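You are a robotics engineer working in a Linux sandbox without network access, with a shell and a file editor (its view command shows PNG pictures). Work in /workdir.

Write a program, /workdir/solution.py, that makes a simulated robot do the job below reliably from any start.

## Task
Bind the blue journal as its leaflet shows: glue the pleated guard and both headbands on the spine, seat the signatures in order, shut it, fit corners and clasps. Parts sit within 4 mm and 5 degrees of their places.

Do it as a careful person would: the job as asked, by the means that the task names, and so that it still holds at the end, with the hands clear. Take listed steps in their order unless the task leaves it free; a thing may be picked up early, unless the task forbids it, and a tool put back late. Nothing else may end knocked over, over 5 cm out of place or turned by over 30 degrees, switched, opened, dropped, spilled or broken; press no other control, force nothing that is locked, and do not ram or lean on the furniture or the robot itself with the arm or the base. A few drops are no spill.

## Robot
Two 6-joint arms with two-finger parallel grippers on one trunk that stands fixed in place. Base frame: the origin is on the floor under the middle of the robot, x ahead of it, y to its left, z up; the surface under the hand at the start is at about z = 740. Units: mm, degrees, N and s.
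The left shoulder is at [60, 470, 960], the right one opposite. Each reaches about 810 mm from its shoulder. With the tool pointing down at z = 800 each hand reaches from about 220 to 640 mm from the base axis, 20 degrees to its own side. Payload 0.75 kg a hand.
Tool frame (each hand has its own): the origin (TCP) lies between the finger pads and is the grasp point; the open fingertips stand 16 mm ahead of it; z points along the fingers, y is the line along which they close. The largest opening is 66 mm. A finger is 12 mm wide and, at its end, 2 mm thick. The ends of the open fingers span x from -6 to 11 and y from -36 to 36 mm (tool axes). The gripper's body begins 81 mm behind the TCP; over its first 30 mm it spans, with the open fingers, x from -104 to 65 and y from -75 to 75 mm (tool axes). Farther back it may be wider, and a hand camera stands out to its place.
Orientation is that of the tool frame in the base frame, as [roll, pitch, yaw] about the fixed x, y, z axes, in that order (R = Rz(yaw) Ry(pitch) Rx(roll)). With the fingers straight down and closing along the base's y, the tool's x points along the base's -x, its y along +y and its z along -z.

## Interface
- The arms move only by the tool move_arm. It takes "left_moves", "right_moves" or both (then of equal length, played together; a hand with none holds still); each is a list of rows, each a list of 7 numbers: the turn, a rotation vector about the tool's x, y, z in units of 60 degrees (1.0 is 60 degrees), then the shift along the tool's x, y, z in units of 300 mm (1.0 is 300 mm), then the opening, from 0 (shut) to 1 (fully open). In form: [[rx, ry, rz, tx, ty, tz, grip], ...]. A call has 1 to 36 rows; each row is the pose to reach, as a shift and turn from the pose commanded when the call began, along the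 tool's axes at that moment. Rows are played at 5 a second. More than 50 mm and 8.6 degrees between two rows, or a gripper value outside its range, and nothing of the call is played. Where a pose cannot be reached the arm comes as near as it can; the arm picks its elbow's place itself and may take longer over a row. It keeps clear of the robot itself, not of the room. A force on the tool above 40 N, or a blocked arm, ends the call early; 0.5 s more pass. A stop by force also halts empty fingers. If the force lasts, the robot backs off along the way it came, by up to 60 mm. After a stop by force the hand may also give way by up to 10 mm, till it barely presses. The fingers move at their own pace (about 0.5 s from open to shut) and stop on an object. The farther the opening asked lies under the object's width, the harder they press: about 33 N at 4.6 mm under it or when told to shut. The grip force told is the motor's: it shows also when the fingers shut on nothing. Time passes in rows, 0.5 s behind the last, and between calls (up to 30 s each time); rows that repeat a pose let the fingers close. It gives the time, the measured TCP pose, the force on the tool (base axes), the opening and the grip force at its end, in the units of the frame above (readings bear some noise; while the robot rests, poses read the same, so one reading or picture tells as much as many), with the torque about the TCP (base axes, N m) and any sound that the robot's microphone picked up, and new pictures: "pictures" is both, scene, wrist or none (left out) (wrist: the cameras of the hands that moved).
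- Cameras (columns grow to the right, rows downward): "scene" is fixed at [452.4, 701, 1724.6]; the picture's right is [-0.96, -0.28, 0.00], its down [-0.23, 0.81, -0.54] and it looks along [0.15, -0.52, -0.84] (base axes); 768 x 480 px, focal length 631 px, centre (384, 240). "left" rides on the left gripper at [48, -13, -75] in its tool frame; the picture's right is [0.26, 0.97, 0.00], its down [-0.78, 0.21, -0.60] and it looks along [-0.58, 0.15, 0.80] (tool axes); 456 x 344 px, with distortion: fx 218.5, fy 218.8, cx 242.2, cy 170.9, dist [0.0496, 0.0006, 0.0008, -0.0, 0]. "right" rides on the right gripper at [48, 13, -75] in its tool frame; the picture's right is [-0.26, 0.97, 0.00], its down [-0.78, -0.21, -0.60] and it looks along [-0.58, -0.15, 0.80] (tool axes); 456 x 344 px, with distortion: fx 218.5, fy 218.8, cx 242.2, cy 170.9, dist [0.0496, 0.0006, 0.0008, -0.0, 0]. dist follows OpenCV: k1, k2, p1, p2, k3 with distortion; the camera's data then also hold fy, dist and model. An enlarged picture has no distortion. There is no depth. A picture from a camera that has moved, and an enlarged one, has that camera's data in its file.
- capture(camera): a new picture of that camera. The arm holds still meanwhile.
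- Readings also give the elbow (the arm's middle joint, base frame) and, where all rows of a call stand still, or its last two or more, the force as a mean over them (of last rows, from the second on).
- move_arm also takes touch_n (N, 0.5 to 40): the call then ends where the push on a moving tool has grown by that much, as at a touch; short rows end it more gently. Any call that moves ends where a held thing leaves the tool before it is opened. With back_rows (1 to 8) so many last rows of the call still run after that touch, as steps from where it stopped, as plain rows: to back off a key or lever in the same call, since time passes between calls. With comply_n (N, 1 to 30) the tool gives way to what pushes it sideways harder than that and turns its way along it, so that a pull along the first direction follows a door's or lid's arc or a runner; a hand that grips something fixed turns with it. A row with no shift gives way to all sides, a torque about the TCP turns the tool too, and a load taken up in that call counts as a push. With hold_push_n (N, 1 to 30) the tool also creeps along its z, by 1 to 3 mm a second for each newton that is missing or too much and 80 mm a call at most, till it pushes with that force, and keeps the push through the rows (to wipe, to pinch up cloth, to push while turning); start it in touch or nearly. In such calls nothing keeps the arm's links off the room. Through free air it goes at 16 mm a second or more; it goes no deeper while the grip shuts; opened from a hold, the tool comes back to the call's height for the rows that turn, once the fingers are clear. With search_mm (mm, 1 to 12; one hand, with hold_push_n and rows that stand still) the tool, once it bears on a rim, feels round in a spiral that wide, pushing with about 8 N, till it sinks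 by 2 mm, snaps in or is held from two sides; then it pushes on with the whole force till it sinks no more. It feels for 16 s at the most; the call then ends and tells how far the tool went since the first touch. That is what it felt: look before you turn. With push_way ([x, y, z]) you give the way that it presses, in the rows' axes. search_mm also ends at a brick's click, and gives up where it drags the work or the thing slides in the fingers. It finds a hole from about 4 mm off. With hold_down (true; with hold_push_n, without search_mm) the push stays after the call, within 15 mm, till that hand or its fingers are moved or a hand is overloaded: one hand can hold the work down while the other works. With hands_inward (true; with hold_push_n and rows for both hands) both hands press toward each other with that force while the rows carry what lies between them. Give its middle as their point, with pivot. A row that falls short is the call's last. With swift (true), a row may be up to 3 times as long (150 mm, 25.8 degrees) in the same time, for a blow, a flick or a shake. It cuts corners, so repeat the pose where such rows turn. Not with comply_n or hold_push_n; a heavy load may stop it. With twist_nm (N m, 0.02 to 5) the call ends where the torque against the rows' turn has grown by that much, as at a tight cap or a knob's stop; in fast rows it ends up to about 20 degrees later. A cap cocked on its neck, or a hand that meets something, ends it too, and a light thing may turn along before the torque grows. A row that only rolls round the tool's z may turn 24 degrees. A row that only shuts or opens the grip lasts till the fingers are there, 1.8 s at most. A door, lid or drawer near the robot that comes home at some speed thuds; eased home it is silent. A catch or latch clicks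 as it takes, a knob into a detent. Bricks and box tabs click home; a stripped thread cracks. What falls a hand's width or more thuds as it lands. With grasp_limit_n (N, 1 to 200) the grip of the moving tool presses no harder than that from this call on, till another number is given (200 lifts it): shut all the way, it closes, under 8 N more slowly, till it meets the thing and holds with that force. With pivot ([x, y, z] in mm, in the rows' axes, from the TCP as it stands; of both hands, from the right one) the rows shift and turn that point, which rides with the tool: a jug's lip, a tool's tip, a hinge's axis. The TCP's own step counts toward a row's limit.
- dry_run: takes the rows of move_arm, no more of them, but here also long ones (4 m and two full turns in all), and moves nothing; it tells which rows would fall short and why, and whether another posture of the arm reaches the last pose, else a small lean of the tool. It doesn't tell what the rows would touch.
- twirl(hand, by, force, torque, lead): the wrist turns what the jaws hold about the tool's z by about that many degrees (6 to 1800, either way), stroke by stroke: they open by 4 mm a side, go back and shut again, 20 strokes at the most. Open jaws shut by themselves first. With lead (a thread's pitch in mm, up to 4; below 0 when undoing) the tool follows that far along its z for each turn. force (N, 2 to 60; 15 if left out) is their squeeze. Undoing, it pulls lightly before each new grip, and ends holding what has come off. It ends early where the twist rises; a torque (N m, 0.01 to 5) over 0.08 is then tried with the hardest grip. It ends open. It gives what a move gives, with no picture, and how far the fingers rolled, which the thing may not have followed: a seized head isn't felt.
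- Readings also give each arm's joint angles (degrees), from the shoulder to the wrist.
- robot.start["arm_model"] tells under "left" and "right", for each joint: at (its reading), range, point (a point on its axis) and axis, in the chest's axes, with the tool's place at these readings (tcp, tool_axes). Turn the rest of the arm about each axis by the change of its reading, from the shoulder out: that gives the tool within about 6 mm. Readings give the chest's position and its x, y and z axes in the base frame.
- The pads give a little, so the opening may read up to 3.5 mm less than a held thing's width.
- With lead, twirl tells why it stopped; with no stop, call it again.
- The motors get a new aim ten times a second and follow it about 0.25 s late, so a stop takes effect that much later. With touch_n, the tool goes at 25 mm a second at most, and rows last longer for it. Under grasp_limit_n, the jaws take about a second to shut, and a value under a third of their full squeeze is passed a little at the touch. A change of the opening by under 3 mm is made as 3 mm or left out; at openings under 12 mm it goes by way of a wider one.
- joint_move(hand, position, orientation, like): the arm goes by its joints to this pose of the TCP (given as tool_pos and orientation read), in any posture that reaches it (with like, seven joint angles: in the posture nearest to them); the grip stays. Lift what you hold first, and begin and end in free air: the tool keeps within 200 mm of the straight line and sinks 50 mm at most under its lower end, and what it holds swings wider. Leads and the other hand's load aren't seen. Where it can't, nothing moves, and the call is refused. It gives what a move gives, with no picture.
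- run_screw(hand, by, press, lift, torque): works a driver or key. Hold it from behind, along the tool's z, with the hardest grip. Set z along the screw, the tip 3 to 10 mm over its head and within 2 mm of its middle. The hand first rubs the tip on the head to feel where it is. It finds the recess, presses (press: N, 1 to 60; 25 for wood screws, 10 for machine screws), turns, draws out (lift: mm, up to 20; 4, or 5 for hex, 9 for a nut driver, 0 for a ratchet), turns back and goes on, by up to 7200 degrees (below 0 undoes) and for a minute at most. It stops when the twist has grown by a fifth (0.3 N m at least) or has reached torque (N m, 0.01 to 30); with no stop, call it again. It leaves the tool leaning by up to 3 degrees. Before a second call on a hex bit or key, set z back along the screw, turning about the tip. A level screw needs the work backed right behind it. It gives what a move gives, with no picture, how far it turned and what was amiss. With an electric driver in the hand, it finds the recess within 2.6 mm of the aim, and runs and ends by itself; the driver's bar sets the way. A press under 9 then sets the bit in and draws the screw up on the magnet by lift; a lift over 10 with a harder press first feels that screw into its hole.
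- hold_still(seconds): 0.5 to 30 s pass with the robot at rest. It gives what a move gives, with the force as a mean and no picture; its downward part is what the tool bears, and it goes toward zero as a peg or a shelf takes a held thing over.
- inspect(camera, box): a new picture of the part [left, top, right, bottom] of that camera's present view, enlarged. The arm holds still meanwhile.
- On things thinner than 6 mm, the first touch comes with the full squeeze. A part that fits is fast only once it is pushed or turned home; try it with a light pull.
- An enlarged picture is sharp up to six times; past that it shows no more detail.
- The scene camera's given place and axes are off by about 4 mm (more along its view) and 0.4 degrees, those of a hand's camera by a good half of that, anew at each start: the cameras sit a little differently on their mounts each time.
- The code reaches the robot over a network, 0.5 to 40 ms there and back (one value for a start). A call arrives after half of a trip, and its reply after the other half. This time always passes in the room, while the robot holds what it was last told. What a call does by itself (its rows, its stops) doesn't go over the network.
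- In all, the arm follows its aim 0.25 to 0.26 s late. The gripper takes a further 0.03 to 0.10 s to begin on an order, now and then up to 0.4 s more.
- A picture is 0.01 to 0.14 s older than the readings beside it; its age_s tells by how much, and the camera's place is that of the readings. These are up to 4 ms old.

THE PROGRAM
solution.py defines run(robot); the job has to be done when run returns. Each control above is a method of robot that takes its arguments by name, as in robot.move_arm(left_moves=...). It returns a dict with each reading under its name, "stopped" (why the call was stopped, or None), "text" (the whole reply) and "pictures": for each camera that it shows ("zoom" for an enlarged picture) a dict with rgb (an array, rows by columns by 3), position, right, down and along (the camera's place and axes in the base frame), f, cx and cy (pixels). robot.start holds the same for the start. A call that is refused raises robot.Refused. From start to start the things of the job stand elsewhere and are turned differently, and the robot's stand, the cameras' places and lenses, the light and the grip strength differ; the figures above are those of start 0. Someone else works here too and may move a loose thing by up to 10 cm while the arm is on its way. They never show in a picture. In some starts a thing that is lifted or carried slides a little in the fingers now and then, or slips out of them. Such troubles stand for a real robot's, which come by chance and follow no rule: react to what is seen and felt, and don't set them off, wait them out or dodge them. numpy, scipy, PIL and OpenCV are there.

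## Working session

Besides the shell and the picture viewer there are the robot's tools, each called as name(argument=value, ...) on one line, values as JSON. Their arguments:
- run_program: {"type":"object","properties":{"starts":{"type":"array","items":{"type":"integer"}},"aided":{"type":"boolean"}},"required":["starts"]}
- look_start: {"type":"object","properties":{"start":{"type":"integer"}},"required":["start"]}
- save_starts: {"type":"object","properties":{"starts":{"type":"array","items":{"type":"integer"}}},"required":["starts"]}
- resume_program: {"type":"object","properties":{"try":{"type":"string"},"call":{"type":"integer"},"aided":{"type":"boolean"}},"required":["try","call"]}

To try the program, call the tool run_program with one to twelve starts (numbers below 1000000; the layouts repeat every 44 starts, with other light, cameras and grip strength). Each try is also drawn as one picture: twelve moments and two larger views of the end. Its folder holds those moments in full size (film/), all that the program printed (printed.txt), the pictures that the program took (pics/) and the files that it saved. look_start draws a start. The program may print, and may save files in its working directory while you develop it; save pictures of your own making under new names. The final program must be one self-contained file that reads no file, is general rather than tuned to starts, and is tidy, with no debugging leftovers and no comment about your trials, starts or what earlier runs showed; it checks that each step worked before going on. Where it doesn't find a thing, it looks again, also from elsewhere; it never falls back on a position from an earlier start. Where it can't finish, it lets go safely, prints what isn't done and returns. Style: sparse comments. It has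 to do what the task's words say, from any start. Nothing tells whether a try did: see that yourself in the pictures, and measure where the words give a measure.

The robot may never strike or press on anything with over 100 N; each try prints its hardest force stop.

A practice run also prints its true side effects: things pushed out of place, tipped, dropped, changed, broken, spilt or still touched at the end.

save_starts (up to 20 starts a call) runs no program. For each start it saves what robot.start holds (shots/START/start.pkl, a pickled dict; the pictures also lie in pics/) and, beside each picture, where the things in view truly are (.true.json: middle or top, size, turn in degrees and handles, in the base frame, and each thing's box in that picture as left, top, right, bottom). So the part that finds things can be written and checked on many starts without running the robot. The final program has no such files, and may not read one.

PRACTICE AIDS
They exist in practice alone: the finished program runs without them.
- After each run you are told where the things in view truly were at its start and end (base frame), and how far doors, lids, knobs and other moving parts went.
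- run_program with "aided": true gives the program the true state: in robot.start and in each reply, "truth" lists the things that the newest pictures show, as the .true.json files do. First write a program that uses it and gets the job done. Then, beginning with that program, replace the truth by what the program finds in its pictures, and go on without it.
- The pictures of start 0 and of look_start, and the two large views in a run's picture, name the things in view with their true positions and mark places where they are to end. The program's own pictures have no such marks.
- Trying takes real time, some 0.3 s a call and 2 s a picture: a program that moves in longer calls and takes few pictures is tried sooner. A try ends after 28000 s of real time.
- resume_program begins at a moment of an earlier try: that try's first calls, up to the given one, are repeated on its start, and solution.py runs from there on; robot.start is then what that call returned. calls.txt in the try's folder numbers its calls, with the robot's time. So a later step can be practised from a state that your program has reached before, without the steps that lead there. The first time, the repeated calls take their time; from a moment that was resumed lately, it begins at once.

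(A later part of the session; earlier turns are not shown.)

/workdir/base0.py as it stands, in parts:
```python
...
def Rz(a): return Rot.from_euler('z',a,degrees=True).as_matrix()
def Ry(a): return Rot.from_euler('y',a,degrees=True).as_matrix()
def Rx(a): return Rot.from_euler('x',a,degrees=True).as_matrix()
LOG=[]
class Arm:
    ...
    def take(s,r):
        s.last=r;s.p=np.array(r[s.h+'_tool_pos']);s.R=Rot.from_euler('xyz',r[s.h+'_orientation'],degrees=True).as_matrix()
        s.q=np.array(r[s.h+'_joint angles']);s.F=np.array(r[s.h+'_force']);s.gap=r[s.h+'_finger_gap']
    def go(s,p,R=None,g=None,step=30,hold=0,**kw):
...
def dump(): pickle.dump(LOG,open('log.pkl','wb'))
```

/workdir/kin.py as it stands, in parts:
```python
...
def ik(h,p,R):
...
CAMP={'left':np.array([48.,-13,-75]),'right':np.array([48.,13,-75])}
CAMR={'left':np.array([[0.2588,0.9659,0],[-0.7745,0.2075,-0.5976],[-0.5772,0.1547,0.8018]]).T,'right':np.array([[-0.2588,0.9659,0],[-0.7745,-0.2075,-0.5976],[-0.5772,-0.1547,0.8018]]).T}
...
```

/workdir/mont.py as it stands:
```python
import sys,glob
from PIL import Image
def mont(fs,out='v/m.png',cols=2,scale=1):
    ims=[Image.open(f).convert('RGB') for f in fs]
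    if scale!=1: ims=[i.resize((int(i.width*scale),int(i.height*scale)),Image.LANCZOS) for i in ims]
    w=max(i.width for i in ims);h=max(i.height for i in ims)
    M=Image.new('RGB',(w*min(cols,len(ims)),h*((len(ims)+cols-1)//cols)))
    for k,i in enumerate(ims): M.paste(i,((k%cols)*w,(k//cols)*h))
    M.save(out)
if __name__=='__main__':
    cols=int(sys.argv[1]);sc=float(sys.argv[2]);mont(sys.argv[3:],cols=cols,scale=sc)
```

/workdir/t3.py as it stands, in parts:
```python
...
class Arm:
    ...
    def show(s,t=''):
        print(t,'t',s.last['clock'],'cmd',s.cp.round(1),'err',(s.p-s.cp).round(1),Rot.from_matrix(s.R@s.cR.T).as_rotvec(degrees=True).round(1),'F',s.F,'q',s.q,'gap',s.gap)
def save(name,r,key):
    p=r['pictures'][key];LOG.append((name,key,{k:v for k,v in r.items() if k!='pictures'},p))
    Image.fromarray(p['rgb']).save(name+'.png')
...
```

View /workdir/v/m.png

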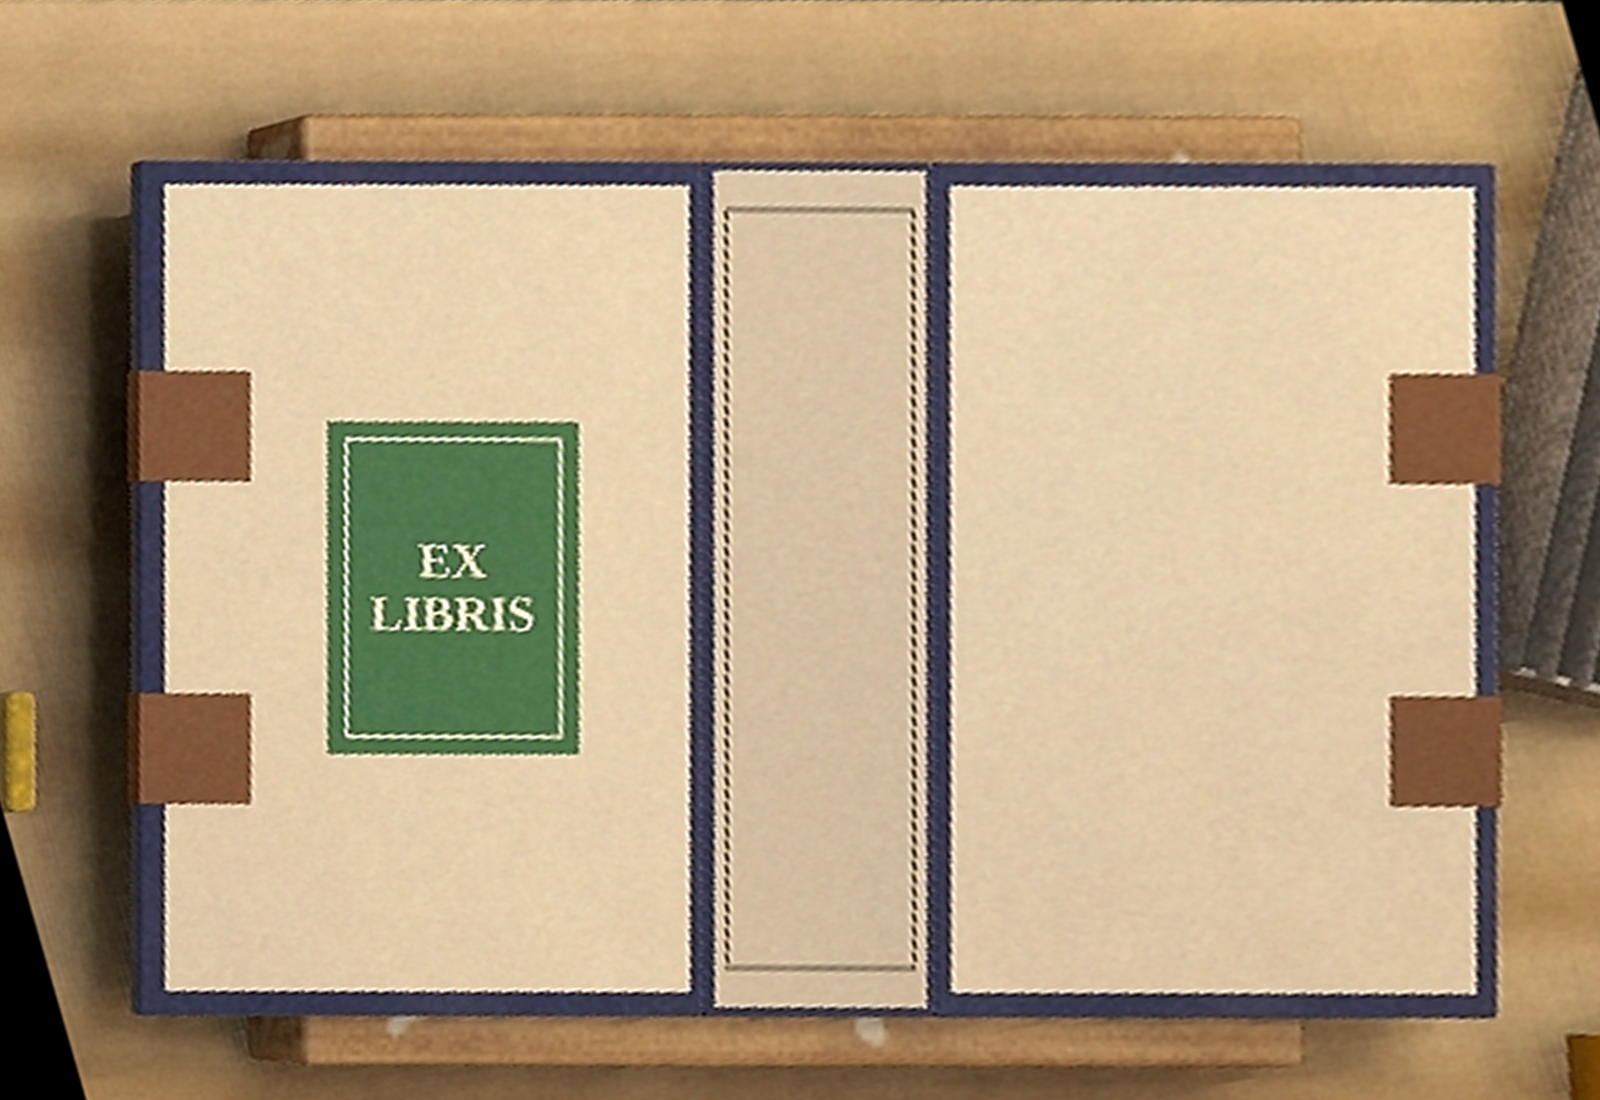

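```bash
cd /workdir; python3 -c "
import pickle
for i in range(12):
  s=pickle.load(open(f'shots/{i}/start.pkl','rb'))
  import json
  for c in ('scene','left','right'):
    for t in json.load(open(f'shots/{i}/pics/000_{c}.true.json'))['things']:
      if any(k in t['name'] for k in('glue','binding','front')) or t.get('tilt'): print(i,c,{k:v for k,v in t.items() if k!='box'})
" | awk '!s[$1 $4 $5 $8]++' | cut -c1-260 | head -30; python3 mont.py 4 1 runs/005*/l[0-9]*.png; python3 -c "import cv2,scipy,numpy;print(cv2.__version__,scipy.__version__,numpy.__version__)"; pip list 2>/dev/null
```

```text
1 scene {'name': 'striped headband', 'centre': [472.0, -336.0, 753.0], 'size': [36.0, 8.0, 16.0], 'yaw': 83.0, 'tilt': 17, 'foot_top_z': [740.0, 766.0]}
1 scene {'name': 'striped headband', 'centre': [511.0, -335.0, 753.0], 'size': [36.0, 8.0, 16.0], 'yaw': -99.0, 'tilt': 18, 'foot_top_z': [740.0, 766.0]}
1 scene {'name': 'case front board', 'centre': [502.0, 144.0, 772.0], 'handles': [[502.0, 196.0, 772.0]], 'moves': 'turns', 'axis': [1.0, 0.0, 0.0], 'pivot': [502.0, 88.0, 774.0], 'now': -0.0, 'shut_open': [90.0, 0.0]}
2 scene {'name': 'pleated guard', 'centre': [336.0, -61.0, 757.0], 'size': [38.0, 151.0, 19.0], 'yaw': -177.0, 'tilt': 21, 'foot_top_z': [740.0, 773.0]}
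2 scene {'name': 'striped headband', 'centre': [630.0, -282.0, 754.0], 'size': [36.0, 8.0, 16.0], 'yaw': 166.0, 'tilt': 22, 'foot_top_z': [740.0, 768.0]}
3 scene {'name': 'case front board', 'centre': [552.0, 94.0, 772.0], 'handles': [[552.0, 146.0, 772.0]], 'moves': 'turns', 'axis': [1.0, 0.0, 0.0], 'pivot': [552.0, 38.0, 774.0], 'now': -0.0, 'shut_open': [90.0, 0.0]}
4 scene {'name': 'brass clasp', 'centre': [345.0, -103.0, 756.0], 'size': [60.0, 16.0, 24.0], 'yaw': -27.0, 'tilt': 8, 'foot_top_z': [740.0, 772.0]}
4 scene {'name': 'case front board', 'centre': [502.0, 194.0, 772.0], 'handles': [[502.0, 246.0, 772.0]], 'moves': 'turns', 'axis': [1.0, 0.0, 0.0], 'pivot': [502.0, 138.0, 774.0], 'now': -0.0, 'shut_open': [90.0, 0.0]}
7 scene {'name': 'case front board', 'centre': [502.0, 144.0, 772.0], 'handles': [[502.0, 196.0, 772.0]], 'moves': 'turns', 'axis': [1.0, 0.0, 0.0], 'pivot': [502.0, 88.0, 774.0], 'now': -0.0, 'shut_open': [90.0, 0.0]}
8 scene {'name': 'case front board', 'centre': [452.0, 194.0, 772.0], 'handles': [[452.0, 246.0, 772.0]], 'moves': 'turns', 'axis': [1.0, 0.0, 0.0], 'pivot': [452.0, 138.0, 774.0], 'now': -0.0, 'shut_open': [90.0, 0.0]}
9 scene {'name': 'striped headband', 'centre': [594.0, -148.0, 744.0], 'size': [36.0, 8.0, 16.0], 'yaw': -126.0, 'tilt': 90, 'foot_top_z': [740.0, 748.0]}
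9 scene {'name': 'case front board', 'centre': [452.0, 194.0, 772.0], 'handles': [[452.0, 246.0, 772.0]], 'moves': 'turns', 'axis': [1.0, 0.0, 0.0], 'pivot': [452.0, 138.0, 774.0], 'now': -0.0, 'shut_open': [90.0, 0.0]}
10 scene {'name': 'striped headband', 'centre': [586.0, -190.0, 753.0], 'size': [36.0, 8.0, 16.0], 'yaw': 25.0, 'tilt': 17, 'foot_top_z': [740.0, 765.0]}
11 scene {'name': 'striped headband', 'centre': [693.0, -196.0, 744.0], 'size': [36.0, 8.0, 16.0], 'yaw': 122.0, 'tilt': 90, 'foot_top_z': [740.0, 748.0]}
11 scene {'name': 'case front board', 'centre': [552.0, 194.0, 772.0], 'handles': [[552.0, 246.0, 772.0]], 'moves': 'turns', 'axis': [1.0, 0.0, 0.0], 'pivot': [552.0, 138.0, 774.0], 'now': -0.0, 'shut_open': [90.0, 0.0]}
4.12.0 1.16.1 2.3.5
```

View /workdir/v/m.png

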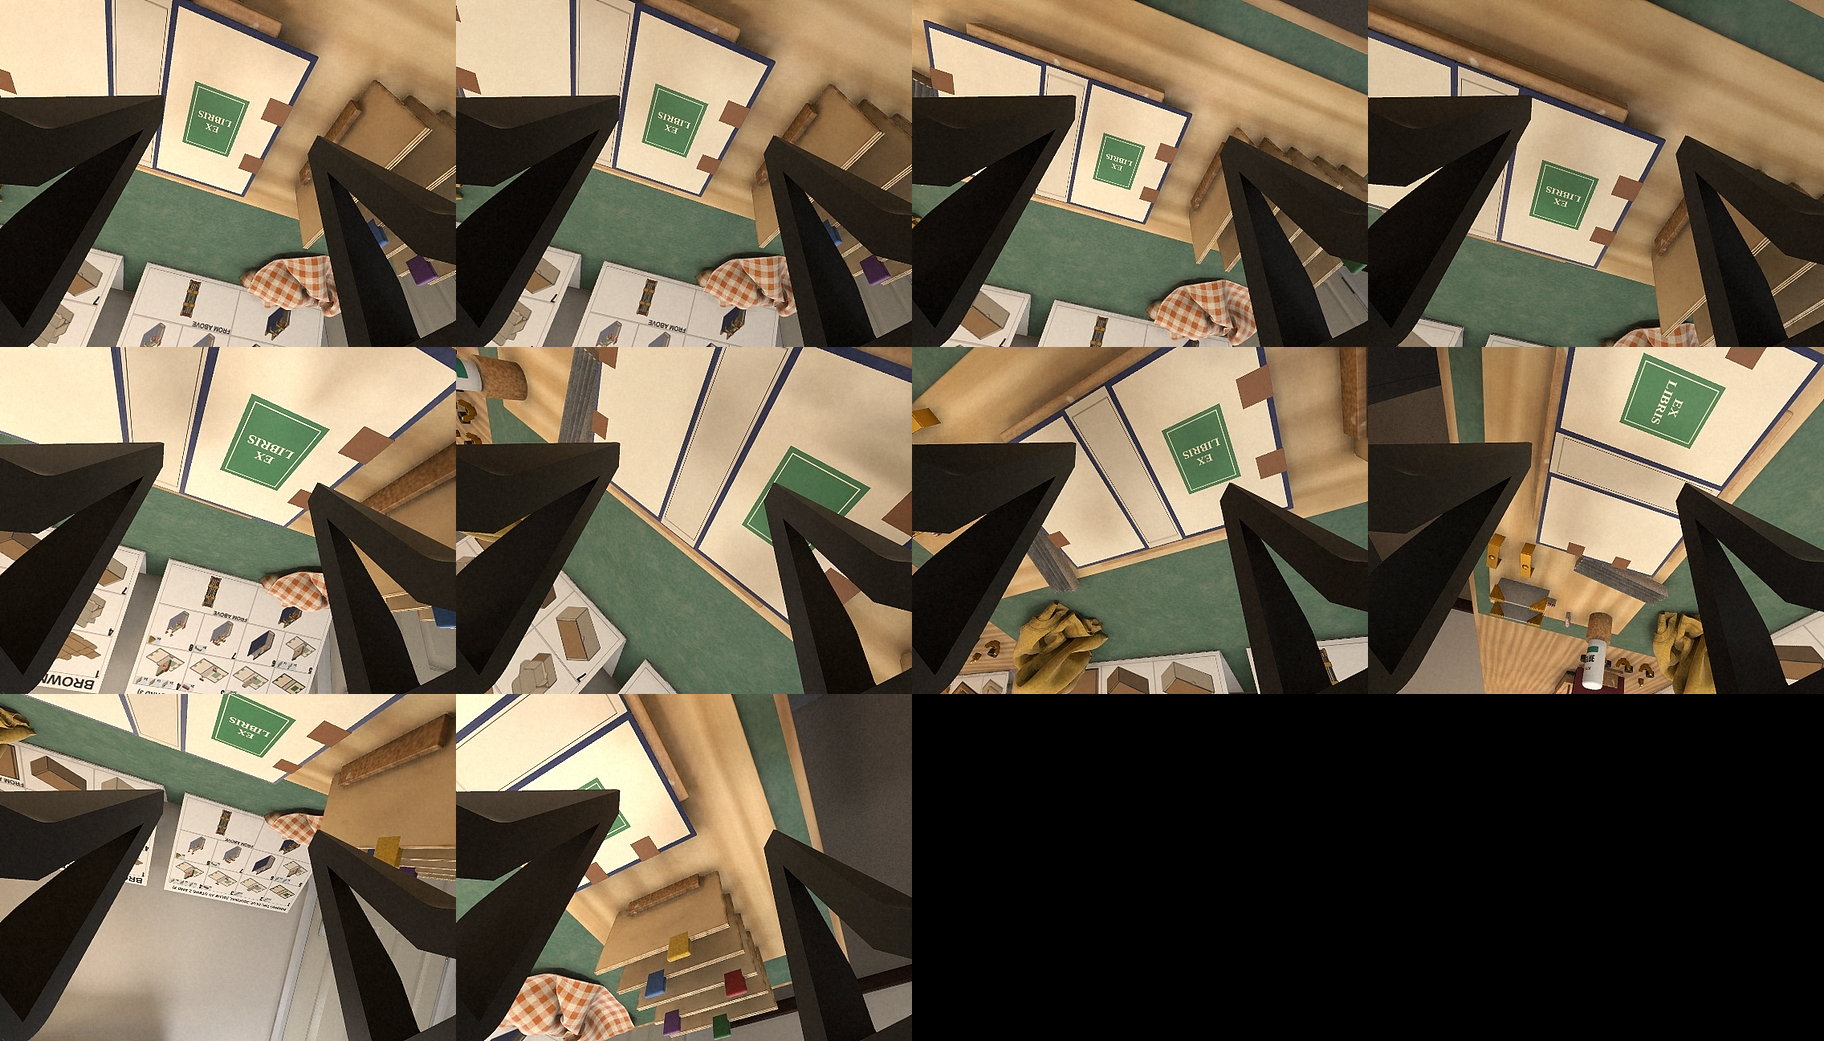

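```bash
mkdir -p /workdir/src; cd /workdir/src; cat > a_geom.py <<'E'
import cv2
import numpy as np
from scipy.spatial import ConvexHull
from scipy.spatial.transform import Rotation

X, Y, Z = np.eye(3)
DOWN = np.diag([-1.0, 1.0, -1.0])


def rot(v):
    return cv2.Rodrigues(np.radians(np.asarray(v, float)))[0]


def rotvec(R):
    return Rotation.from_matrix(R).as_rotvec(degrees=True)


def pose(p=(0, 0, 0), R=None):
    T = np.eye(4)
    T[:3, 3] = p
    if R is not None:
        T[:3, :3] = R
    return T


def inv(T):
    return pose(-T[:3, :3].T @ T[:3, 3], T[:3, :3].T)


def apply(T, p):
    return np.asarray(p, float) @ T[:3, :3].T + T[:3, 3]


def unit(v):
    return v / (np.linalg.norm(v, axis=-1, keepdims=True) + 1e-12)


def nudge(T, d):
    """T shifted by d[:3] (mm) and turned about its own origin by d[3:] (degrees), both in base axes."""
    return pose(T[:3, 3] + d[:3], rot(d[3:]) @ T[:3, :3])


def gap_between(A, B):
    """The nudge that takes B to A."""
    return np.r_[A[:3, 3] - B[:3, 3], rotvec(A[:3, :3] @ B[:3, :3].T)]


def spread(mm, deg):
    return np.diag(np.r_[np.broadcast_to(mm, 3), np.broadcast_to(deg, 3)].astype(float) ** 2)


def lever(r):
    """How points at r from an origin move with a nudge."""
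    r = np.radians(np.asarray(r, float))
    J = np.zeros(r.shape[:-1] + (3, 6))
    J[..., :3] = np.eye(3)
    J[..., 3], J[..., 4], J[..., 5] = np.cross(X, r), np.cross(Y, r), np.cross(Z, r)
    return J


def carry(r):
    """How a nudge of one frame shows in a frame fixed to it at r."""
    return np.vstack([lever(r), np.eye(6)[3:]])
E
cat > b_fit.py <<'E'


# ---------------------------------------------------------------- matching models to pictures

COLOUR = dict(cream=(232, 210, 180), lining=(215, 195, 170), navy=(58, 56, 95), brown=(140, 85, 58),
              green=(70, 125, 75), wood=(205, 160, 105), block=(190, 135, 85), mat=(85, 110, 85),
              grey=(115, 105, 95), steel=(135, 125, 115), brass=(205, 150, 35), black=(28, 25, 22),
              paper=(190, 165, 125), stripe=(200, 125, 115), cloth=(165, 145, 125), white=(225, 215, 205),
              cork=(165, 110, 65), red=(165, 45, 45), yellow=(195, 160, 45), blue=(45, 85, 150),
              purple=(90, 50, 130), ink=(120, 105, 90))
STUFF = list(COLOUR)
TONE = np.array([[1 / 3, 1 / 3, 1 / 3], [0.6, 0.6, -1.2], [1.3, -1.3, 0]], np.float32)


def tone(rgb):
    """Log brightness, yellowness and redness."""
    return np.log(np.asarray(rgb, np.float32) + 14) @ TONE.T


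STUFF_TONE = tone(list(COLOUR.values()))


class Shape:
    """A union of convex solids, each given as (points, stuff[, weight of its edges])."""

    def __init__(self, solids, step=0.5):
        planes, pts, dirs, order, weight = [], [], [], [], []
        for solid in solids:
            corners, w = np.asarray(solid[0], float), solid[2] if len(solid) > 2 else 1.0
            hull = ConvexHull(corners)
            eq = hull.equations
            planes.append(eq[np.unique(eq.round(3) + 0.0, axis=0, return_index=True)[1]])
            for i, (tri, beside) in enumerate(zip(hull.simplices, hull.neighbors)):
                for k, j in enumerate(beside):
                    if w and j > i and eq[i, :3] @ eq[j, :3] < 0.999:
                        a, b = corners[np.delete(tri, k)]
                        n = max(int(np.linalg.norm(b - a) / step), 1)
                        pts.append(a + np.outer((np.arange(n) + 0.5) / n, b - a))
                        dirs.append(np.tile((b - a) / n, (n, 1)))
                        order.append(np.arange(n) - n // 2)
                        weight.append(np.full(n, w))
        most = max(map(len, planes))
        self.planes = np.array([np.vstack([p] + [p[:1]] * (most - len(p))) for p in planes], np.float32)
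        self.stuff = np.array([STUFF.index(s[1]) for s in solids])
        self.corners = np.vstack([s[0] for s in solids])
        self.low, self.high = self.corners.min(0), self.corners.max(0)
        self.pts, self.dirs = (np.vstack(a) if a else np.zeros((0, 3)) for a in (pts, dirs))
        self.order, self.weight = (np.concatenate(a) if a else np.zeros(0) for a in (order, weight))

    def cast(self, eye, rays):
        """Distance, normal and stuff of the first hit of each ray."""
        depth, normal, stuff = np.full(len(rays), np.inf), np.zeros((len(rays), 3)), np.full(len(rays), -1)
        safe = np.where(np.abs(rays) < 1e-9, 1e-9, rays)
        a, b = (self.low - 0.1 - eye) / safe, (self.high + 0.1 - eye) / safe
        near = np.flatnonzero(np.maximum(a, b).min(1) > np.maximum(np.minimum(a, b).max(1), 0))
        if len(near):
            faces = self.planes.transpose(1, 0, 2)
            slope = faces[..., :3] @ rays[near].T.astype(np.float32) + np.float32(1e-12)
            t = -(faces[..., :3] @ eye + faces[..., 3]).astype(np.float32)[..., None] / slope
            entry = np.where(slope < 0, t, -np.inf)
            first = entry.max(0)
            first[(first > np.where(slope > 0, t, np.inf).min(0)) | (first < 0)] = np.inf
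            k, i = first.argmin(0), np.arange(len(near))
            depth[near], stuff[near] = first[k, i], self.stuff[k]
            normal[near] = self.planes[k, entry[:, k, i].argmax(0), :3]
        return depth, normal, stuff


class Frame:
    """Something with a pose: its own, or one relative to a parent."""

    def __init__(self, T=None, parent=None):
        self.parent, self.local = parent, np.eye(4)
        if T is not None:
            self.T = T

    @property
    def T(self):
        return self.local if self.parent is None else self.parent.T @ self.local

    @T.setter
    def T(self, T):
        self.local = T if self.parent is None else inv(self.parent.T) @ T

    @property
    def p(self):
        return self.T[:3, 3]

    @property
    def R(self):
        return self.T[:3, :3]

    def attach(self, parent):
        T = self.T
        self.parent = parent
        self.T = T

    def rides(self, other):
        return self is other or (self.parent is not None and self.parent.rides(other))


class Body(Frame):
    def __init__(self, name, shape, T=None, parent=None):
        super().__init__(T, parent)
        self.name, self.shape = name, shape


class View:
    """A picture without distortion, taken from a camera frame."""

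    def __init__(self, picture, camera):
        self.camera, self.f = camera, picture['f']
        self.centre = np.array([picture['cx'], picture['cy']]) - 0.5
        self.rgb = np.ascontiguousarray(picture['rgb'])
        self.size = np.array(self.rgb.shape[1::-1])
        self.smooth = cv2.GaussianBlur(self.rgb.astype(np.float32), (0, 0), 0.8)
        self.maps = {}

    def project(self, p):
        v = apply(inv(self.camera.T), p)
        return self.centre + self.f * v[..., :2] / np.maximum(v[..., 2:], 1e-3), v[..., 2]

    def rays(self, uv):
        xy = (np.asarray(uv, float) - self.centre) / self.f
        return unit(np.concatenate([xy, np.ones_like(xy[..., :1])], -1)) @ self.camera.R.T

    def on_plane(self, uv, z):
        d = self.rays(uv)
        return self.camera.p + d * (z - self.camera.p[2]) / d[..., 2:]

    def inside(self, uv, margin=0):
        return ((uv >= margin) & (uv <= self.size - 1 - margin)).all(-1)

    def sample(self, uv):
        uv = uv.astype(np.float32)
        return cv2.remap(self.smooth, uv[..., 0], uv[..., 1], cv2.INTER_LINEAR, borderMode=cv2.BORDER_REPLICATE)

    def cast(self, bodies, uv):
        rays, n = self.rays(uv), len(uv)
        depth, normal, stuff, owner = np.full(n, np.inf), np.zeros((n, 3)), np.full(n, -1), np.full(n, -1)
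        for i, body in enumerate(bodies):
            T = body.T
            d, m, s = body.shape.cast(apply(inv(T), self.camera.p), rays @ T[:3, :3])
            hit = d < depth
            depth[hit], normal[hit], stuff[hit], owner[hit] = d[hit], m[hit] @ T[:3, :3].T, s[hit], i
        return depth, normal, stuff, owner

    def motion(self, p, body, frame):
        """How the picture of a body's points moves with a nudge of the frame."""
        sign = float(body.rides(frame)) - float(self.camera.rides(frame))
        if not sign:
            return np.zeros((len(p), 2, 6))
        R = self.camera.R
        v = (p - self.camera.p) @ R
        flow = (R.T[:2] - v[:, :2, None] / v[:, 2:, None] * R[:, 2]) * (self.f / v[:, 2, None, None])
        return sign * flow @ lever(p - frame.p)

    def response(self, direction, change, blur):
        """A half-size map of how near each pixel is to an edge of that direction and change of tone."""
        if 'slope' not in self.maps:
            small = tone(cv2.resize(self.smooth, tuple(self.size // 2), interpolation=cv2.INTER_AREA))
            self.maps['slope'] = [cv2.Scharr(small, -1, a, 1 - a, scale=1 / 16) for a in (1, 0)]
        key = (direction, change)
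        if key not in self.maps:
            gx, gy = self.maps['slope']
            c, s = np.float32(np.cos(direction * np.pi / 8)), np.float32(np.sin(direction * np.pi / 8))
            self.maps[key] = edge_score(c * gx + s * gy, c * gy - s * gx, unit(np.float32(change)) * 0.9)
        if key + (blur,) not in self.maps:
            wide = cv2.dilate(self.maps[key], np.ones((2 * (blur // 2) + 1,) * 2, np.uint8))
            self.maps[key + (blur,)] = cv2.GaussianBlur(wide, (0, 0), 0.4 + blur / 2)
        return self.maps[key + (blur,)]


def edge_score(across, along, change):
    """0 to 1 for gradients of tone; change is the expected direction, as long as it is certain."""
    a2, b2 = np.einsum('...i,...i', across, across), np.einsum('...i,...i', along, along)
    a = np.sqrt(a2) + 1e-6
    sure = np.sqrt(np.einsum('...i,...i', change, change)) + 1e-6
    agree = np.clip(np.einsum('...i,...i', across, change) / (a * sure) * 1.2 + 0.25, 0, 1)
    return (a2 / (a2 + 0.015) * (a2 / (a2 + 2 * b2 + 1e-6)) * (1 - sure + sure * agree)).astype(np.float32)


class Edges:
    """Points on the edges of a body that a view should show."""

    def __init__(self, view, body, world, most=260, margin=4):
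        self.view, self.body = view, body
        shape, T = body.shape, body.T
        p = apply(T, shape.pts)
        uv, z = view.project(p)
        i = np.flatnonzero((z > 20) & view.inside(uv, margin))
        step = view.project(p[i] + shape.dirs[i] @ T[:3, :3].T)[0] - uv[i]
        length = np.linalg.norm(step, axis=1) + 1e-6
        self.spacing = max(3.0, length.sum() / (4 * most))
        keep = shape.order[i] % np.maximum(np.round(self.spacing / length), 1) == 0
        i, normal = i[keep], unit(step[keep])[:, ::-1] * [1, -1]
        far = np.linalg.norm(p[i] - view.camera.p, axis=1)
        keep = view.cast([body], uv[i])[0] > far - 0.25
        i, normal, far = i[keep], normal[keep], far[keep]
        bodies = [body] + [b for b in world if b is not body]
        hits = view.cast(bodies, np.vstack([uv[i] - 1.3 * normal, uv[i] + 1.3 * normal]))
        depth, faces, stuff, owner = (a.reshape((2, len(i)) + a.shape[1:]) for a in hits)
        depth = np.minimum(depth, 1e4)
        crease = np.einsum('ij,ij->i', faces[0], faces[1]) < 0.8
        jump = np.abs(depth[0] - depth[1]) > 3 + 12 * far / view.f
        differs = stuff[0] != stuff[1]
        hidden = ((owner > 0) & (depth < far - 0.5 - 3 * far / view.f)).any(0)
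        keep = (crease | jump | differs) & ~hidden & (owner == 0).any(0)
        tones = STUFF_TONE[stuff] + np.log(0.62 + 0.38 * np.maximum(faces[..., 2], -0.3))[..., None] * X
        change = np.where((stuff >= 0).all(0)[:, None], tones[1] - tones[0], 0)
        change[(stuff == STUFF.index('brass')).any(0) & (stuff != STUFF.index('black')).all(0), 0] *= 0.2
        black = stuff == STUFF.index('black')
        change[black[0] ^ black[1]] = np.where(black[0], 2.0, -2.0)[black[0] ^ black[1], None] * X
        size = np.linalg.norm(change, axis=1, keepdims=True)
        keep &= ~black.all(0)
        i = i[keep]
        self.local, self.normal = shape.pts[i], normal[keep]
        self.change = (unit(change) * np.clip((size - 0.3) / 0.4, 0, 0.95))[keep].astype(np.float32)
        self.weight = shape.weight[i] * np.where(differs, 1, 0.5)[keep]
        self.n = len(i)

    def points(self):
        return apply(self.body.T, self.local)

    def measure(self, reach):
        """Finds the likeliest edges along each normal."""
        view, t = self.view, np.arange(-reach - 2, reach + 3)
        self.uv = view.project(self.points())[0]
        line = self.uv[:, None] + t[:, None] * self.normal[:, None]
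        side = 1.5 * (self.normal[:, ::-1] * [1, -1])[:, None]
        a, mid, b = (view.sample(line + k * side) for k in (-1, 0, 1))
        rgb = (a + mid + b) / 3
        across = (rgb[:, 2:] - rgb[:, :-2]) / (rgb[:, 1:-1] + 14) @ TONE.T
        along = ((b - a) / (rgb + 14))[:, 1:-1] @ TONE.T / 1.5
        score = edge_score(1.6 * across, 1.6 * along, self.change[:, None]) * view.inside(line[:, 1:-1], 1)
        level = cv2.blur(rgb, (7, 1))[:, 1:-1]
        steep = np.linalg.norm((rgb[:, 2:] - rgb[:, :-2]) / (level.mean(-1, keepdims=True) + 200) @ TONE.T, axis=-1)
        lo, top, hi = steep[:, :-2], steep[:, 1:-1], steep[:, 2:]
        score = np.where((top >= lo) & (top > hi), score[:, 1:-1], 0)
        place = t[2:-2] + np.clip(0.5 * (hi - lo) / np.maximum(2 * top - lo - hi, 1e-9), -0.5, 0.5)
        best = np.argsort(-score, 1)[:, :6]
        self.place, self.score = np.take_along_axis(place, best, 1), np.take_along_axis(score, best, 1)

    def match(self, width):
        """Offsets to the measured edges and how far each is to be trusted."""
        moved = np.einsum('ij,ij->i', self.view.project(self.points())[0] - self.uv, self.normal)
        off = self.place - moved[:, None]
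        w = self.score ** 2 * np.exp(-0.5 * (off / width) ** 2)
        total = w.sum(1)
        return (w * off).sum(1) / (total + 1e-9), total / (total + 0.08)


def outline(views, bodies, world, most=260, margin=4):
    found = (Edges(v, b, world, most, margin) for v in views for b in bodies)
    return [e for e in found if e.n > 2]


def search(views, bodies, world, frame, cov, tries=1500, rounds=4):
    """Moves the frame, within cov, to where the edges of the bodies lie on edges in the views."""
    rng = np.random.default_rng(0)
    parts = []
    for e in outline(views, bodies, world, 130):
        p = e.points()
        J = e.view.motion(p, e.body, frame)
        if J.any():
            turn = np.round(np.arctan2(e.normal[:, 1], e.normal[:, 0]) * 8 / np.pi).astype(int) % 16
            sure = np.linalg.norm(e.change, axis=1, keepdims=True) > 0.45
            change = (np.round(1.2 * unit(e.change)) * sure * np.where(turn < 8, 1, -1)[:, None]).astype(int)
            kinds, kind = np.unique(np.c_[turn % 8, change], axis=0, return_inverse=True)
            parts.append((e, e.view.project(p)[0] / 2, J / 2, kinds, kind.ravel()))
    if not parts:
        return 0.0
    total = sum(part[0].weight.sum() for part in parts)
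    precision = np.linalg.inv(cov + 1e-9 * np.eye(6))
    root = np.linalg.cholesky(cov + 1e-9 * np.eye(6))
    seeds = np.zeros((1, 6))
    for k in range(rounds):
        scale = 0.42 ** k
        d = seeds[rng.integers(len(seeds), size=tries)] + scale * rng.normal(size=(tries, 6)) @ root.T
        d[:len(seeds)] = seeds
        score = np.zeros(tries)
        for e, uv, J, kinds, kind in parts:
            blur = int(np.clip(0.22 * scale * np.sqrt(((J @ root) ** 2).sum((1, 2)).mean()), 1, 6))
            maps = np.array([e.view.response(a[0], tuple(a[1:]), blur) for a in kinds])
            h, w = maps.shape[1:]
            at = (uv.reshape(-1, 1).astype(np.float32) + J.reshape(-1, 6).astype(np.float32) @ d.T.astype(np.float32))
            u, v = (at[0::2] + 0.25).astype(np.int32), (at[1::2] + 0.25).astype(np.int32)
            seen = (u >= 0) & (u < w) & (v >= 0) & (v < h)
            score += e.weight @ np.where(seen, maps.ravel()[(kind[:, None] * h + v) * w * seen + u * seen], 0.2)
        score = score / total - 0.004 * np.einsum('ij,jk,ik->i', d, precision, d)
        order = np.argsort(-score)
        seeds = d[order[:30 if k == 0 else 10]]
    frame.T = nudge(frame.T, seeds[0])
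    return score[order[0]]


def refine(views, bodies, world, priors, widths=(4, 2, 1.2), noise=0.7):
    """Fits the frames in priors {frame: (pose, covariance)}; gives their covariances and each body's share of found edges."""
    frames = list(priors)
    means = [T if f.parent is None else inv(f.parent.T) @ T for f, (T, _) in priors.items()]
    base = np.zeros((6 * len(frames),) * 2)
    for k, f in enumerate(frames):
        base[6 * k:6 * k + 6, 6 * k:6 * k + 6] = np.linalg.inv(priors[f][1] + 1e-8 * np.eye(6))
    info, edges = base, []
    for stage, width in enumerate(widths):
        if stage != 1 or width > 2.5:
            edges = outline(views, bodies, world)
            for e in edges:
                e.measure(int(2.5 * width + 3))
        for _ in range(4):
            pull = [gap_between(T if f.parent is None else f.parent.T @ T, f.T) for f, T in zip(frames, means)]
            info, push = base.copy(), base @ np.concatenate(pull)
            for e in edges:
                off, trust = e.match(width)
                p = e.points()
                J = np.hstack([np.einsum('ij,ijk->ik', e.normal, e.view.motion(p, e.body, f)) for f in frames])
                w = trust * e.weight * min(e.spacing / 25, 1) / max(noise, width / 2) ** 2
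                info += J.T @ (J * w[:, None])
                push += J.T @ (w * off)
            step = np.linalg.solve(info, push).reshape(-1, 6)
            for f, d in zip(frames, step):
                f.T = nudge(f.T, d)
    cov = np.linalg.inv(info)
    return Fit({f: cov[6 * k:6 * k + 6, 6 * k:6 * k + 6] for k, f in enumerate(frames)}, edges)


class Fit:
    def __init__(self, cov, edges):
        self.cov, self.edges = cov, edges

    def share(self, bodies=None, view=None):
        """The part of the expected edges that was found, and their length in pixels."""
        got = total = 0.0
        for e in self.edges:
            if (bodies is None or e.body in bodies) and view in (None, e.view):
                got += (e.weight * e.match(1.0)[1]).sum() * e.spacing
                total += e.weight.sum() * e.spacing
        return got / (total + 1e-9), total
E
cat > c_models.py <<'E'


# ---------------------------------------------------------------- the parts (mm)

def box(x, y, z):
    return np.array([(a, b, c) for a in span(x) for b in span(y) for c in span(z)], float)


def span(a):
    return (-a, a) if np.isscalar(a) else a


def prism(profile, axis, ends):
    return np.array([np.insert(np.array(p, float), axis, e) for p in profile for e in span(ends)])


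def board_shape(label):
    """The hinge is the x axis; the open board lies along +y with its inner face at z = 0."""
    solids = [(box(85, (0, 112), (-4, 0)), 'navy'), (box(80.3, (3, 107.5), (0, 0.1)), 'cream')]
    solids += [(box((x - 11, x + 11), (90.5, 112.3), (-4.3, 0.3)), 'brown') for x in (-32, 32)]
    if label:
        solids.append((box(33.2, (25.1, 75), (0.1, 0.2)), 'green', 0.5))
    return Shape(solids, 1)


SPINE = Shape([(box(85, 23, (-4, 0)), 'navy'), (box(83.4, 21.1, (0, 0.1)), 'lining')], 1)
FRONT, BACK = board_shape(True), board_shape(False)
E
cd ..; cat > dev.py <<'E'
import glob,pickle,time,json,sys
for f in sorted(glob.glob('/workdir/src/[a-y]_*.py')): exec(compile(open(f).read(),f,'exec'))
from PIL import Image
np.set_printoptions(precision=2,suppress=True,linewidth=170)
def campose(p): return pose(p['position'],Rotation.from_matrix(np.array([p['right'],p['down'],p['along']]).T).as_matrix())
def draw(view,bodies,world=None,S=2,fit=None):
    im=cv2.resize(view.rgb,None,fx=S,fy=S,interpolation=cv2.INTER_CUBIC)
    for e in outline([view],bodies,world or bodies,most=600):
        e.measure(4);t=e.match(1.0)[1]
        for (u,v),w in zip(e.uv,t): cv2.circle(im,(int(((u+.5)*S-.5)*16),int(((v+.5)*S-.5)*16)),14,(0,255,0) if w>.5 else (255,0,255),-1,cv2.LINE_AA,4)
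    return im
def sheet(ims,cols=2,out='/workdir/v/m.png',scale=1):
    if scale!=1: ims=[cv2.resize(i,None,fx=scale,fy=scale,interpolation=cv2.INTER_AREA) for i in ims]
    w=max(i.shape[1] for i in ims);h=max(i.shape[0] for i in ims)
    M=np.zeros((h*((len(ims)+cols-1)//cols),w*min(cols,len(ims)),3),np.uint8)
    for k,i in enumerate(ims): M[k//cols*h:k//cols*h+i.shape[0],k%cols*w:k%cols*w+i.shape[1]]=i
    Image.fromarray(M).save(out)
E
cat > t5.py <<'E'
exec(open('dev.py').read())
L=pickle.load(open('runs/005_start0/log.pkl','rb'))
sp=Body('spine',SPINE,pose([502,65,774]));fr=Body('f',FRONT,sp.T@pose([0,23,0]));bk=Body('b',BACK,sp.T@pose([0,-23,0],rot(180*Z)))
W=[sp,fr,bk];ims=[]
for name,key,r,p in L:
    if name[0]!='l':continue
    t0=time.time()
    tool=Frame(pose(r['left_tool_pos'],Rotation.from_euler('xyz',r['left_orientation'],degrees=True).as_matrix()))
    T0=tool.T.copy()
    cam=Frame(campose(p),tool);v=View(p,cam)
    s=search([v],W,W,tool,spread(6,2.5),tries=3000);s=search([v],W,W,tool,spread(3,1))
    t1=time.time()
    f=refine([v],W,W,{tool:(T0,spread(10,5))})
    d=gap_between(tool.T,T0)
    print(name,round(s,2),np.round(f.share(),2),d,T0[:3,:3].T@d[3:],np.sqrt(np.diag(f.cov[tool])),round(t1-t0,2),round(time.time()-t1,2))
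    ims.append(draw(v,W,S=1))
print(cam.local)
sheet(ims,4)
E
python3 t5.py
```

```text
Traceback (most recent call last):
  File "/workdir/t5.py", line 8, in <module>
    tool=Frame(pose(r['left_tool_pos'],Rotation.from_euler('xyz',r['left_orientation'],degrees=True).as_matrix()))
                    ~^^^^^^^^^^^^^^^^^
KeyError: 'left_tool_pos'
```

```bash
cd /workdir; cat >> dev.py <<'E'
def toolpose(r,h): return pose(r[h+'_tool_pos'],Rotation.from_euler('xyz',r[h+'_orientation'],degrees=True).as_matrix())
E
cat > t6.py <<'E'
exec(open('dev.py').read())
for h in ('left','right'):
  Ms=[]
  for i in range(12):
    s=pickle.load(open(f'shots/{i}/start.pkl','rb'))
    M=inv(toolpose(s,h))@campose(s['pictures'][h]);Ms.append(np.r_[M[:3,3],rotvec(M[:3,:3])])
  print(h,np.mean(Ms,0),np.std(Ms,0))
E
python3 t6.py
sed -i "s/tool=Frame(pose(r.*/tool=Frame(campose(p)@inv(MOUNT))/; s/^W=/s0=pickle.load(open('shots\/0\/start.pkl','rb'));MOUNT=inv(toolpose(s0,'left'))@campose(s0['pictures']['left'])\nW=/" t5.py; python3 t5.py
```

```text
left [ 47.6  -12.41 -74.07 -31.14 -24.03  72.43] [0.88 1.07 0.2  0.06 0.06 0.05]
right [ 47.62  12.57 -74.84 -25.68 -33.39 100.77] [0.25 0.3  0.2  0.04 0.07 0.07]
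l1 0.56 [   0.73 3459.  ] [ 2.36  8.93 -0.59 -5.21  4.35  4.37] [ 4.42  4.35 -5.16] [0.35 0.44 0.36 0.16 0.16 0.09] 0.22 0.03
l2 0.58 [   0.72 3742.5 ] [ 3.04  4.8  -0.53 -4.91  4.33  3.56] [ 4.96  4.4  -3.4 ] [0.55 0.58 0.7  0.17 0.2  0.08] 0.21 0.03
l3 0.54 [   0.67 3750.  ] [ 3.49  5.12  4.3  -4.34  4.73  4.95] [ 4.32  4.72 -4.98] [0.19 0.47 0.36 0.19 0.12 0.09] 0.2 0.03
l4 0.57 [   0.75 3132.  ] [ 4.33 18.27 -4.14 -3.68  5.01  5.69] [ 0.45  5.01 -6.75] [0.22 0.2  0.14 0.11 0.12 0.11] 0.16 0.03
l5 0.65 [   0.77 3918.96] [14.65  7.93 10.68 -5.2   3.24  4.58] [ 5.22  0.54 -5.57] [0.27 0.16 0.16 0.08 0.15 0.07] 0.17 0.03
l6 0.63 [   0.8 3870. ] [ 3.6   2.89  2.87 -5.55  4.95  3.48] [ 7.45 -0.39 -3.44] [0.49 0.37 0.25 0.14 0.19 0.07] 0.17 0.03
l7 0.68 [   0.86 3489.  ] [ 0.87  1.79  3.8  -4.81  4.5   3.18] [ 4.54 -4.79 -3.15] [0.57 0.31 0.28 0.11 0.21 0.07] 0.18 0.03
l8 0.41 [   0.47 1914.  ] [ -1.69 -13.57   8.52  -1.16   6.59   6.64] [-5.16  6.55 -4.39] [0.87 1.15 0.64 0.21 0.24 0.35] 0.12 0.02
l9 0.59 [   0.67 2739.41] [ 2.44  7.33  2.62 -4.55  4.73  3.93] [-0.1   6.54 -3.96] [0.61 0.76 0.66 0.3  0.28 0.1 ] 0.13 0.03
l10 0.57 [   0.76 3519.  ] [ 1.45  7.56 -0.09 -4.69  4.79  4.67] [ 3.83  4.75 -5.43] [0.37 0.39 0.36 0.14 0.17 0.08] 0.17 0.03
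[[  0.25  -0.77  -0.58  48.35]
 [  0.97   0.2    0.15 -13.25]
 [  0.    -0.6    0.8  -73.79]
 [  0.     0.     0.     1.  ]]
```

View /workdir/v/m.png

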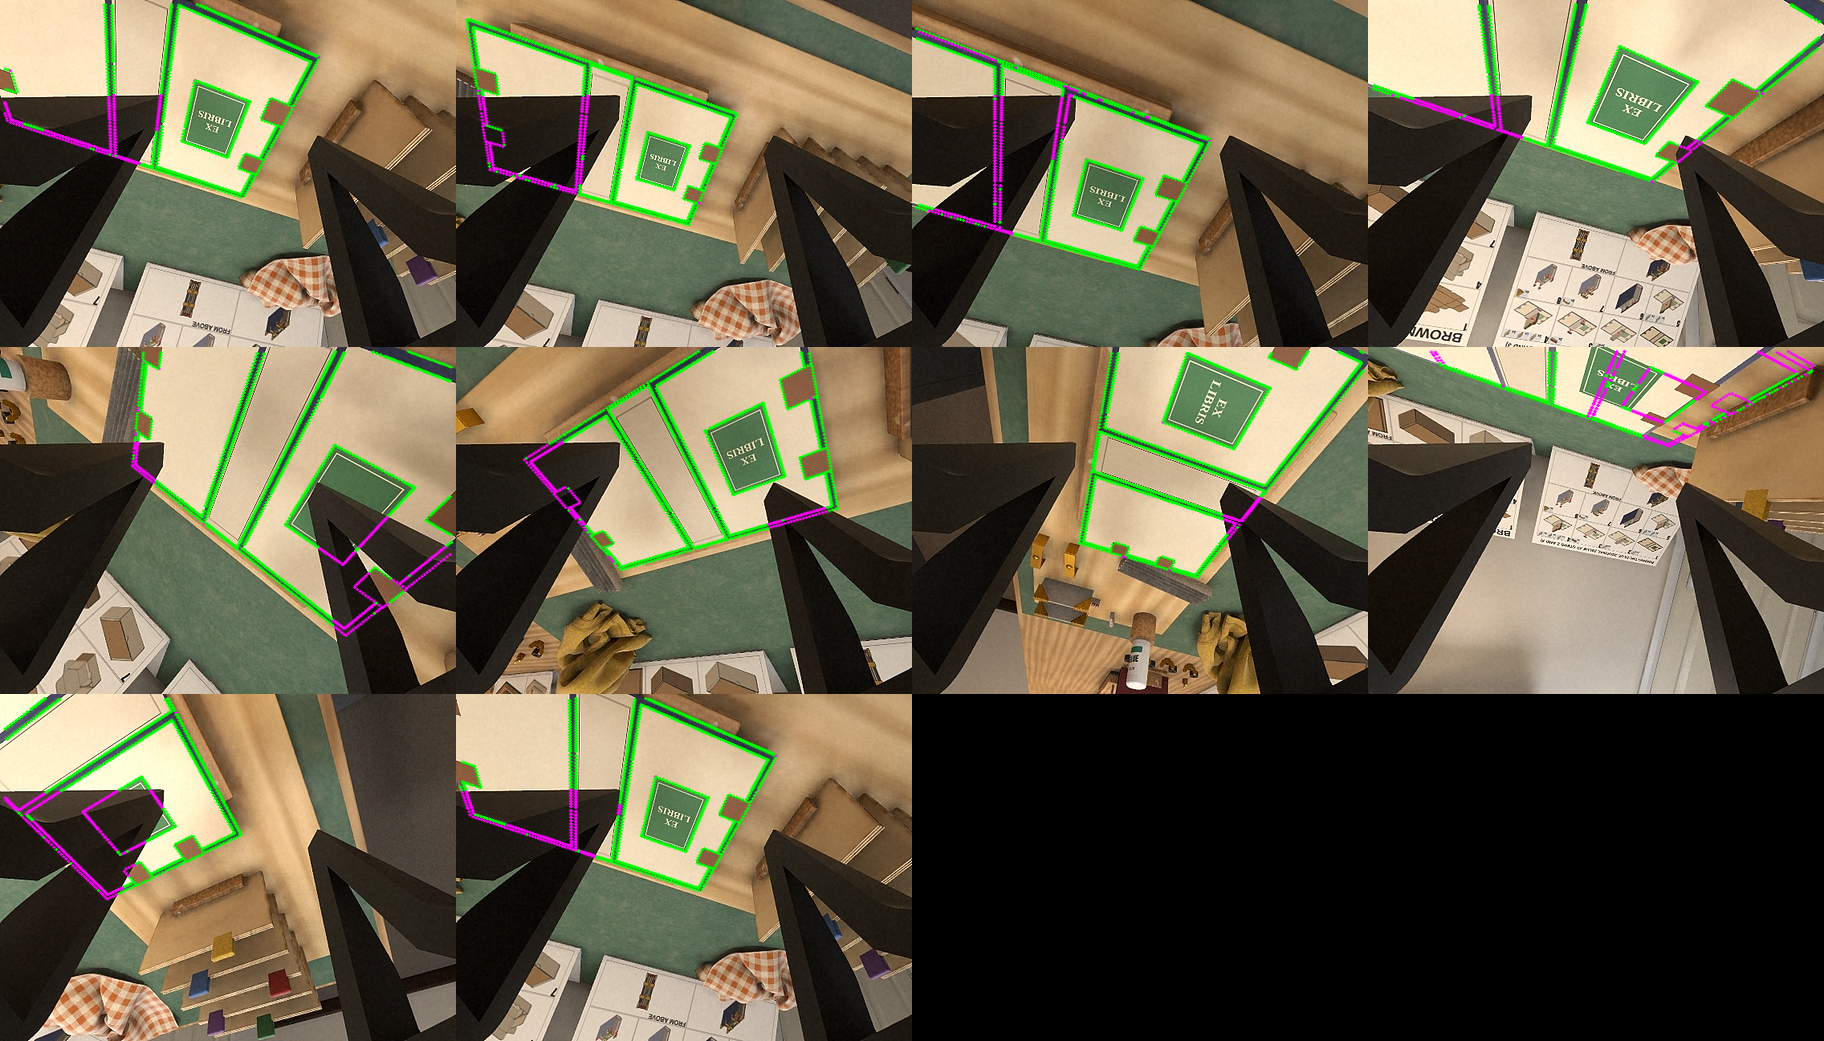

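```bash
cd /workdir; cat > e.py <<'E'
MOVES=[]
def rec(a,tag):
    MOVES.append((a.h,tag,a.cp.copy(),a.cR.copy(),{k:v for k,v in a.last.items() if k not in('pictures','truth','arm_model')}))
def full(a,name):
    r=a.r.inspect(camera=a.h,box=[0,0,456,344]);r.update({k:v for k,v in a.last.items() if k.startswith(a.h)})
    LOG.append((name,a.h,{k:v for k,v in r.items() if k!='pictures'},r['pictures']['zoom']))
def run(robot):
    rng=np.random.default_rng(1)
    T={t['name']:t for t in robot.start['truth']}
    c=np.array(T['case back board']['pivot'])+[0,23,0] if 'case back board' in T else np.array(T['case front board']['pivot'])-[0,23,0]
    print(c)
    A={h:Arm(robot,h) for h in('left','right')}
    park={'left':[300,380,1020],'right':[300,-380,1020]}
    for h in A:
        a=A[h];r=robot.joint_move(hand=h,position=park[h],orientation=[180,0,180]);a.take(r);a.cp=np.array(park[h],float);a.cR=DOWN;a.show('jm')
    for h in A:
        a=A[h];m=1 if h=='left' else -1;n=0
        while n<22:
            p=np.array([rng.uniform(300,560),c[1]*.5+m*rng.uniform(-30,220),rng.uniform(900,1020)])
            Rm=Rx(rng.uniform(-30,30))@Ry(rng.uniform(-35,25))@Rz(-m*rng.uniform(-30,150))@DOWN
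            q,r=ik(h,p,Rm)
            if q is None or r>585 or abs(q[4])>80 or q[5]<25 or q[5]>115 or abs(q[6])>160: continue
            v=(Rm@CAMR[h]).T@(c-p-Rm@CAMP[h])
            if v[2]<0 or abs(v[0]/v[2])>.35 or not -.5<v[1]/v[2]<.1: continue
            a.go(p,Rm,hold=1);rec(a,'big');n+=1;full(a,f'{h[0]}{n}')
            if n%3==0:
                for k in range(5):
                    a.go(p+rng.normal(size=3)*4,Rot.from_rotvec(rng.normal(size=3)*.8,degrees=True).as_matrix()@Rm);rec(a,'small')
                    if k in(1,4): full(a,f'{h[0]}{n}_{k}')
        a.go(park[h],DOWN)
    pickle.dump(MOVES,open('moves.pkl','wb'));pickle.dump((c,robot.start),open('start.pkl','wb'))
    dump()
E
cat base0.py kin.py e.py > solution.py
```

```text
(no output)
```

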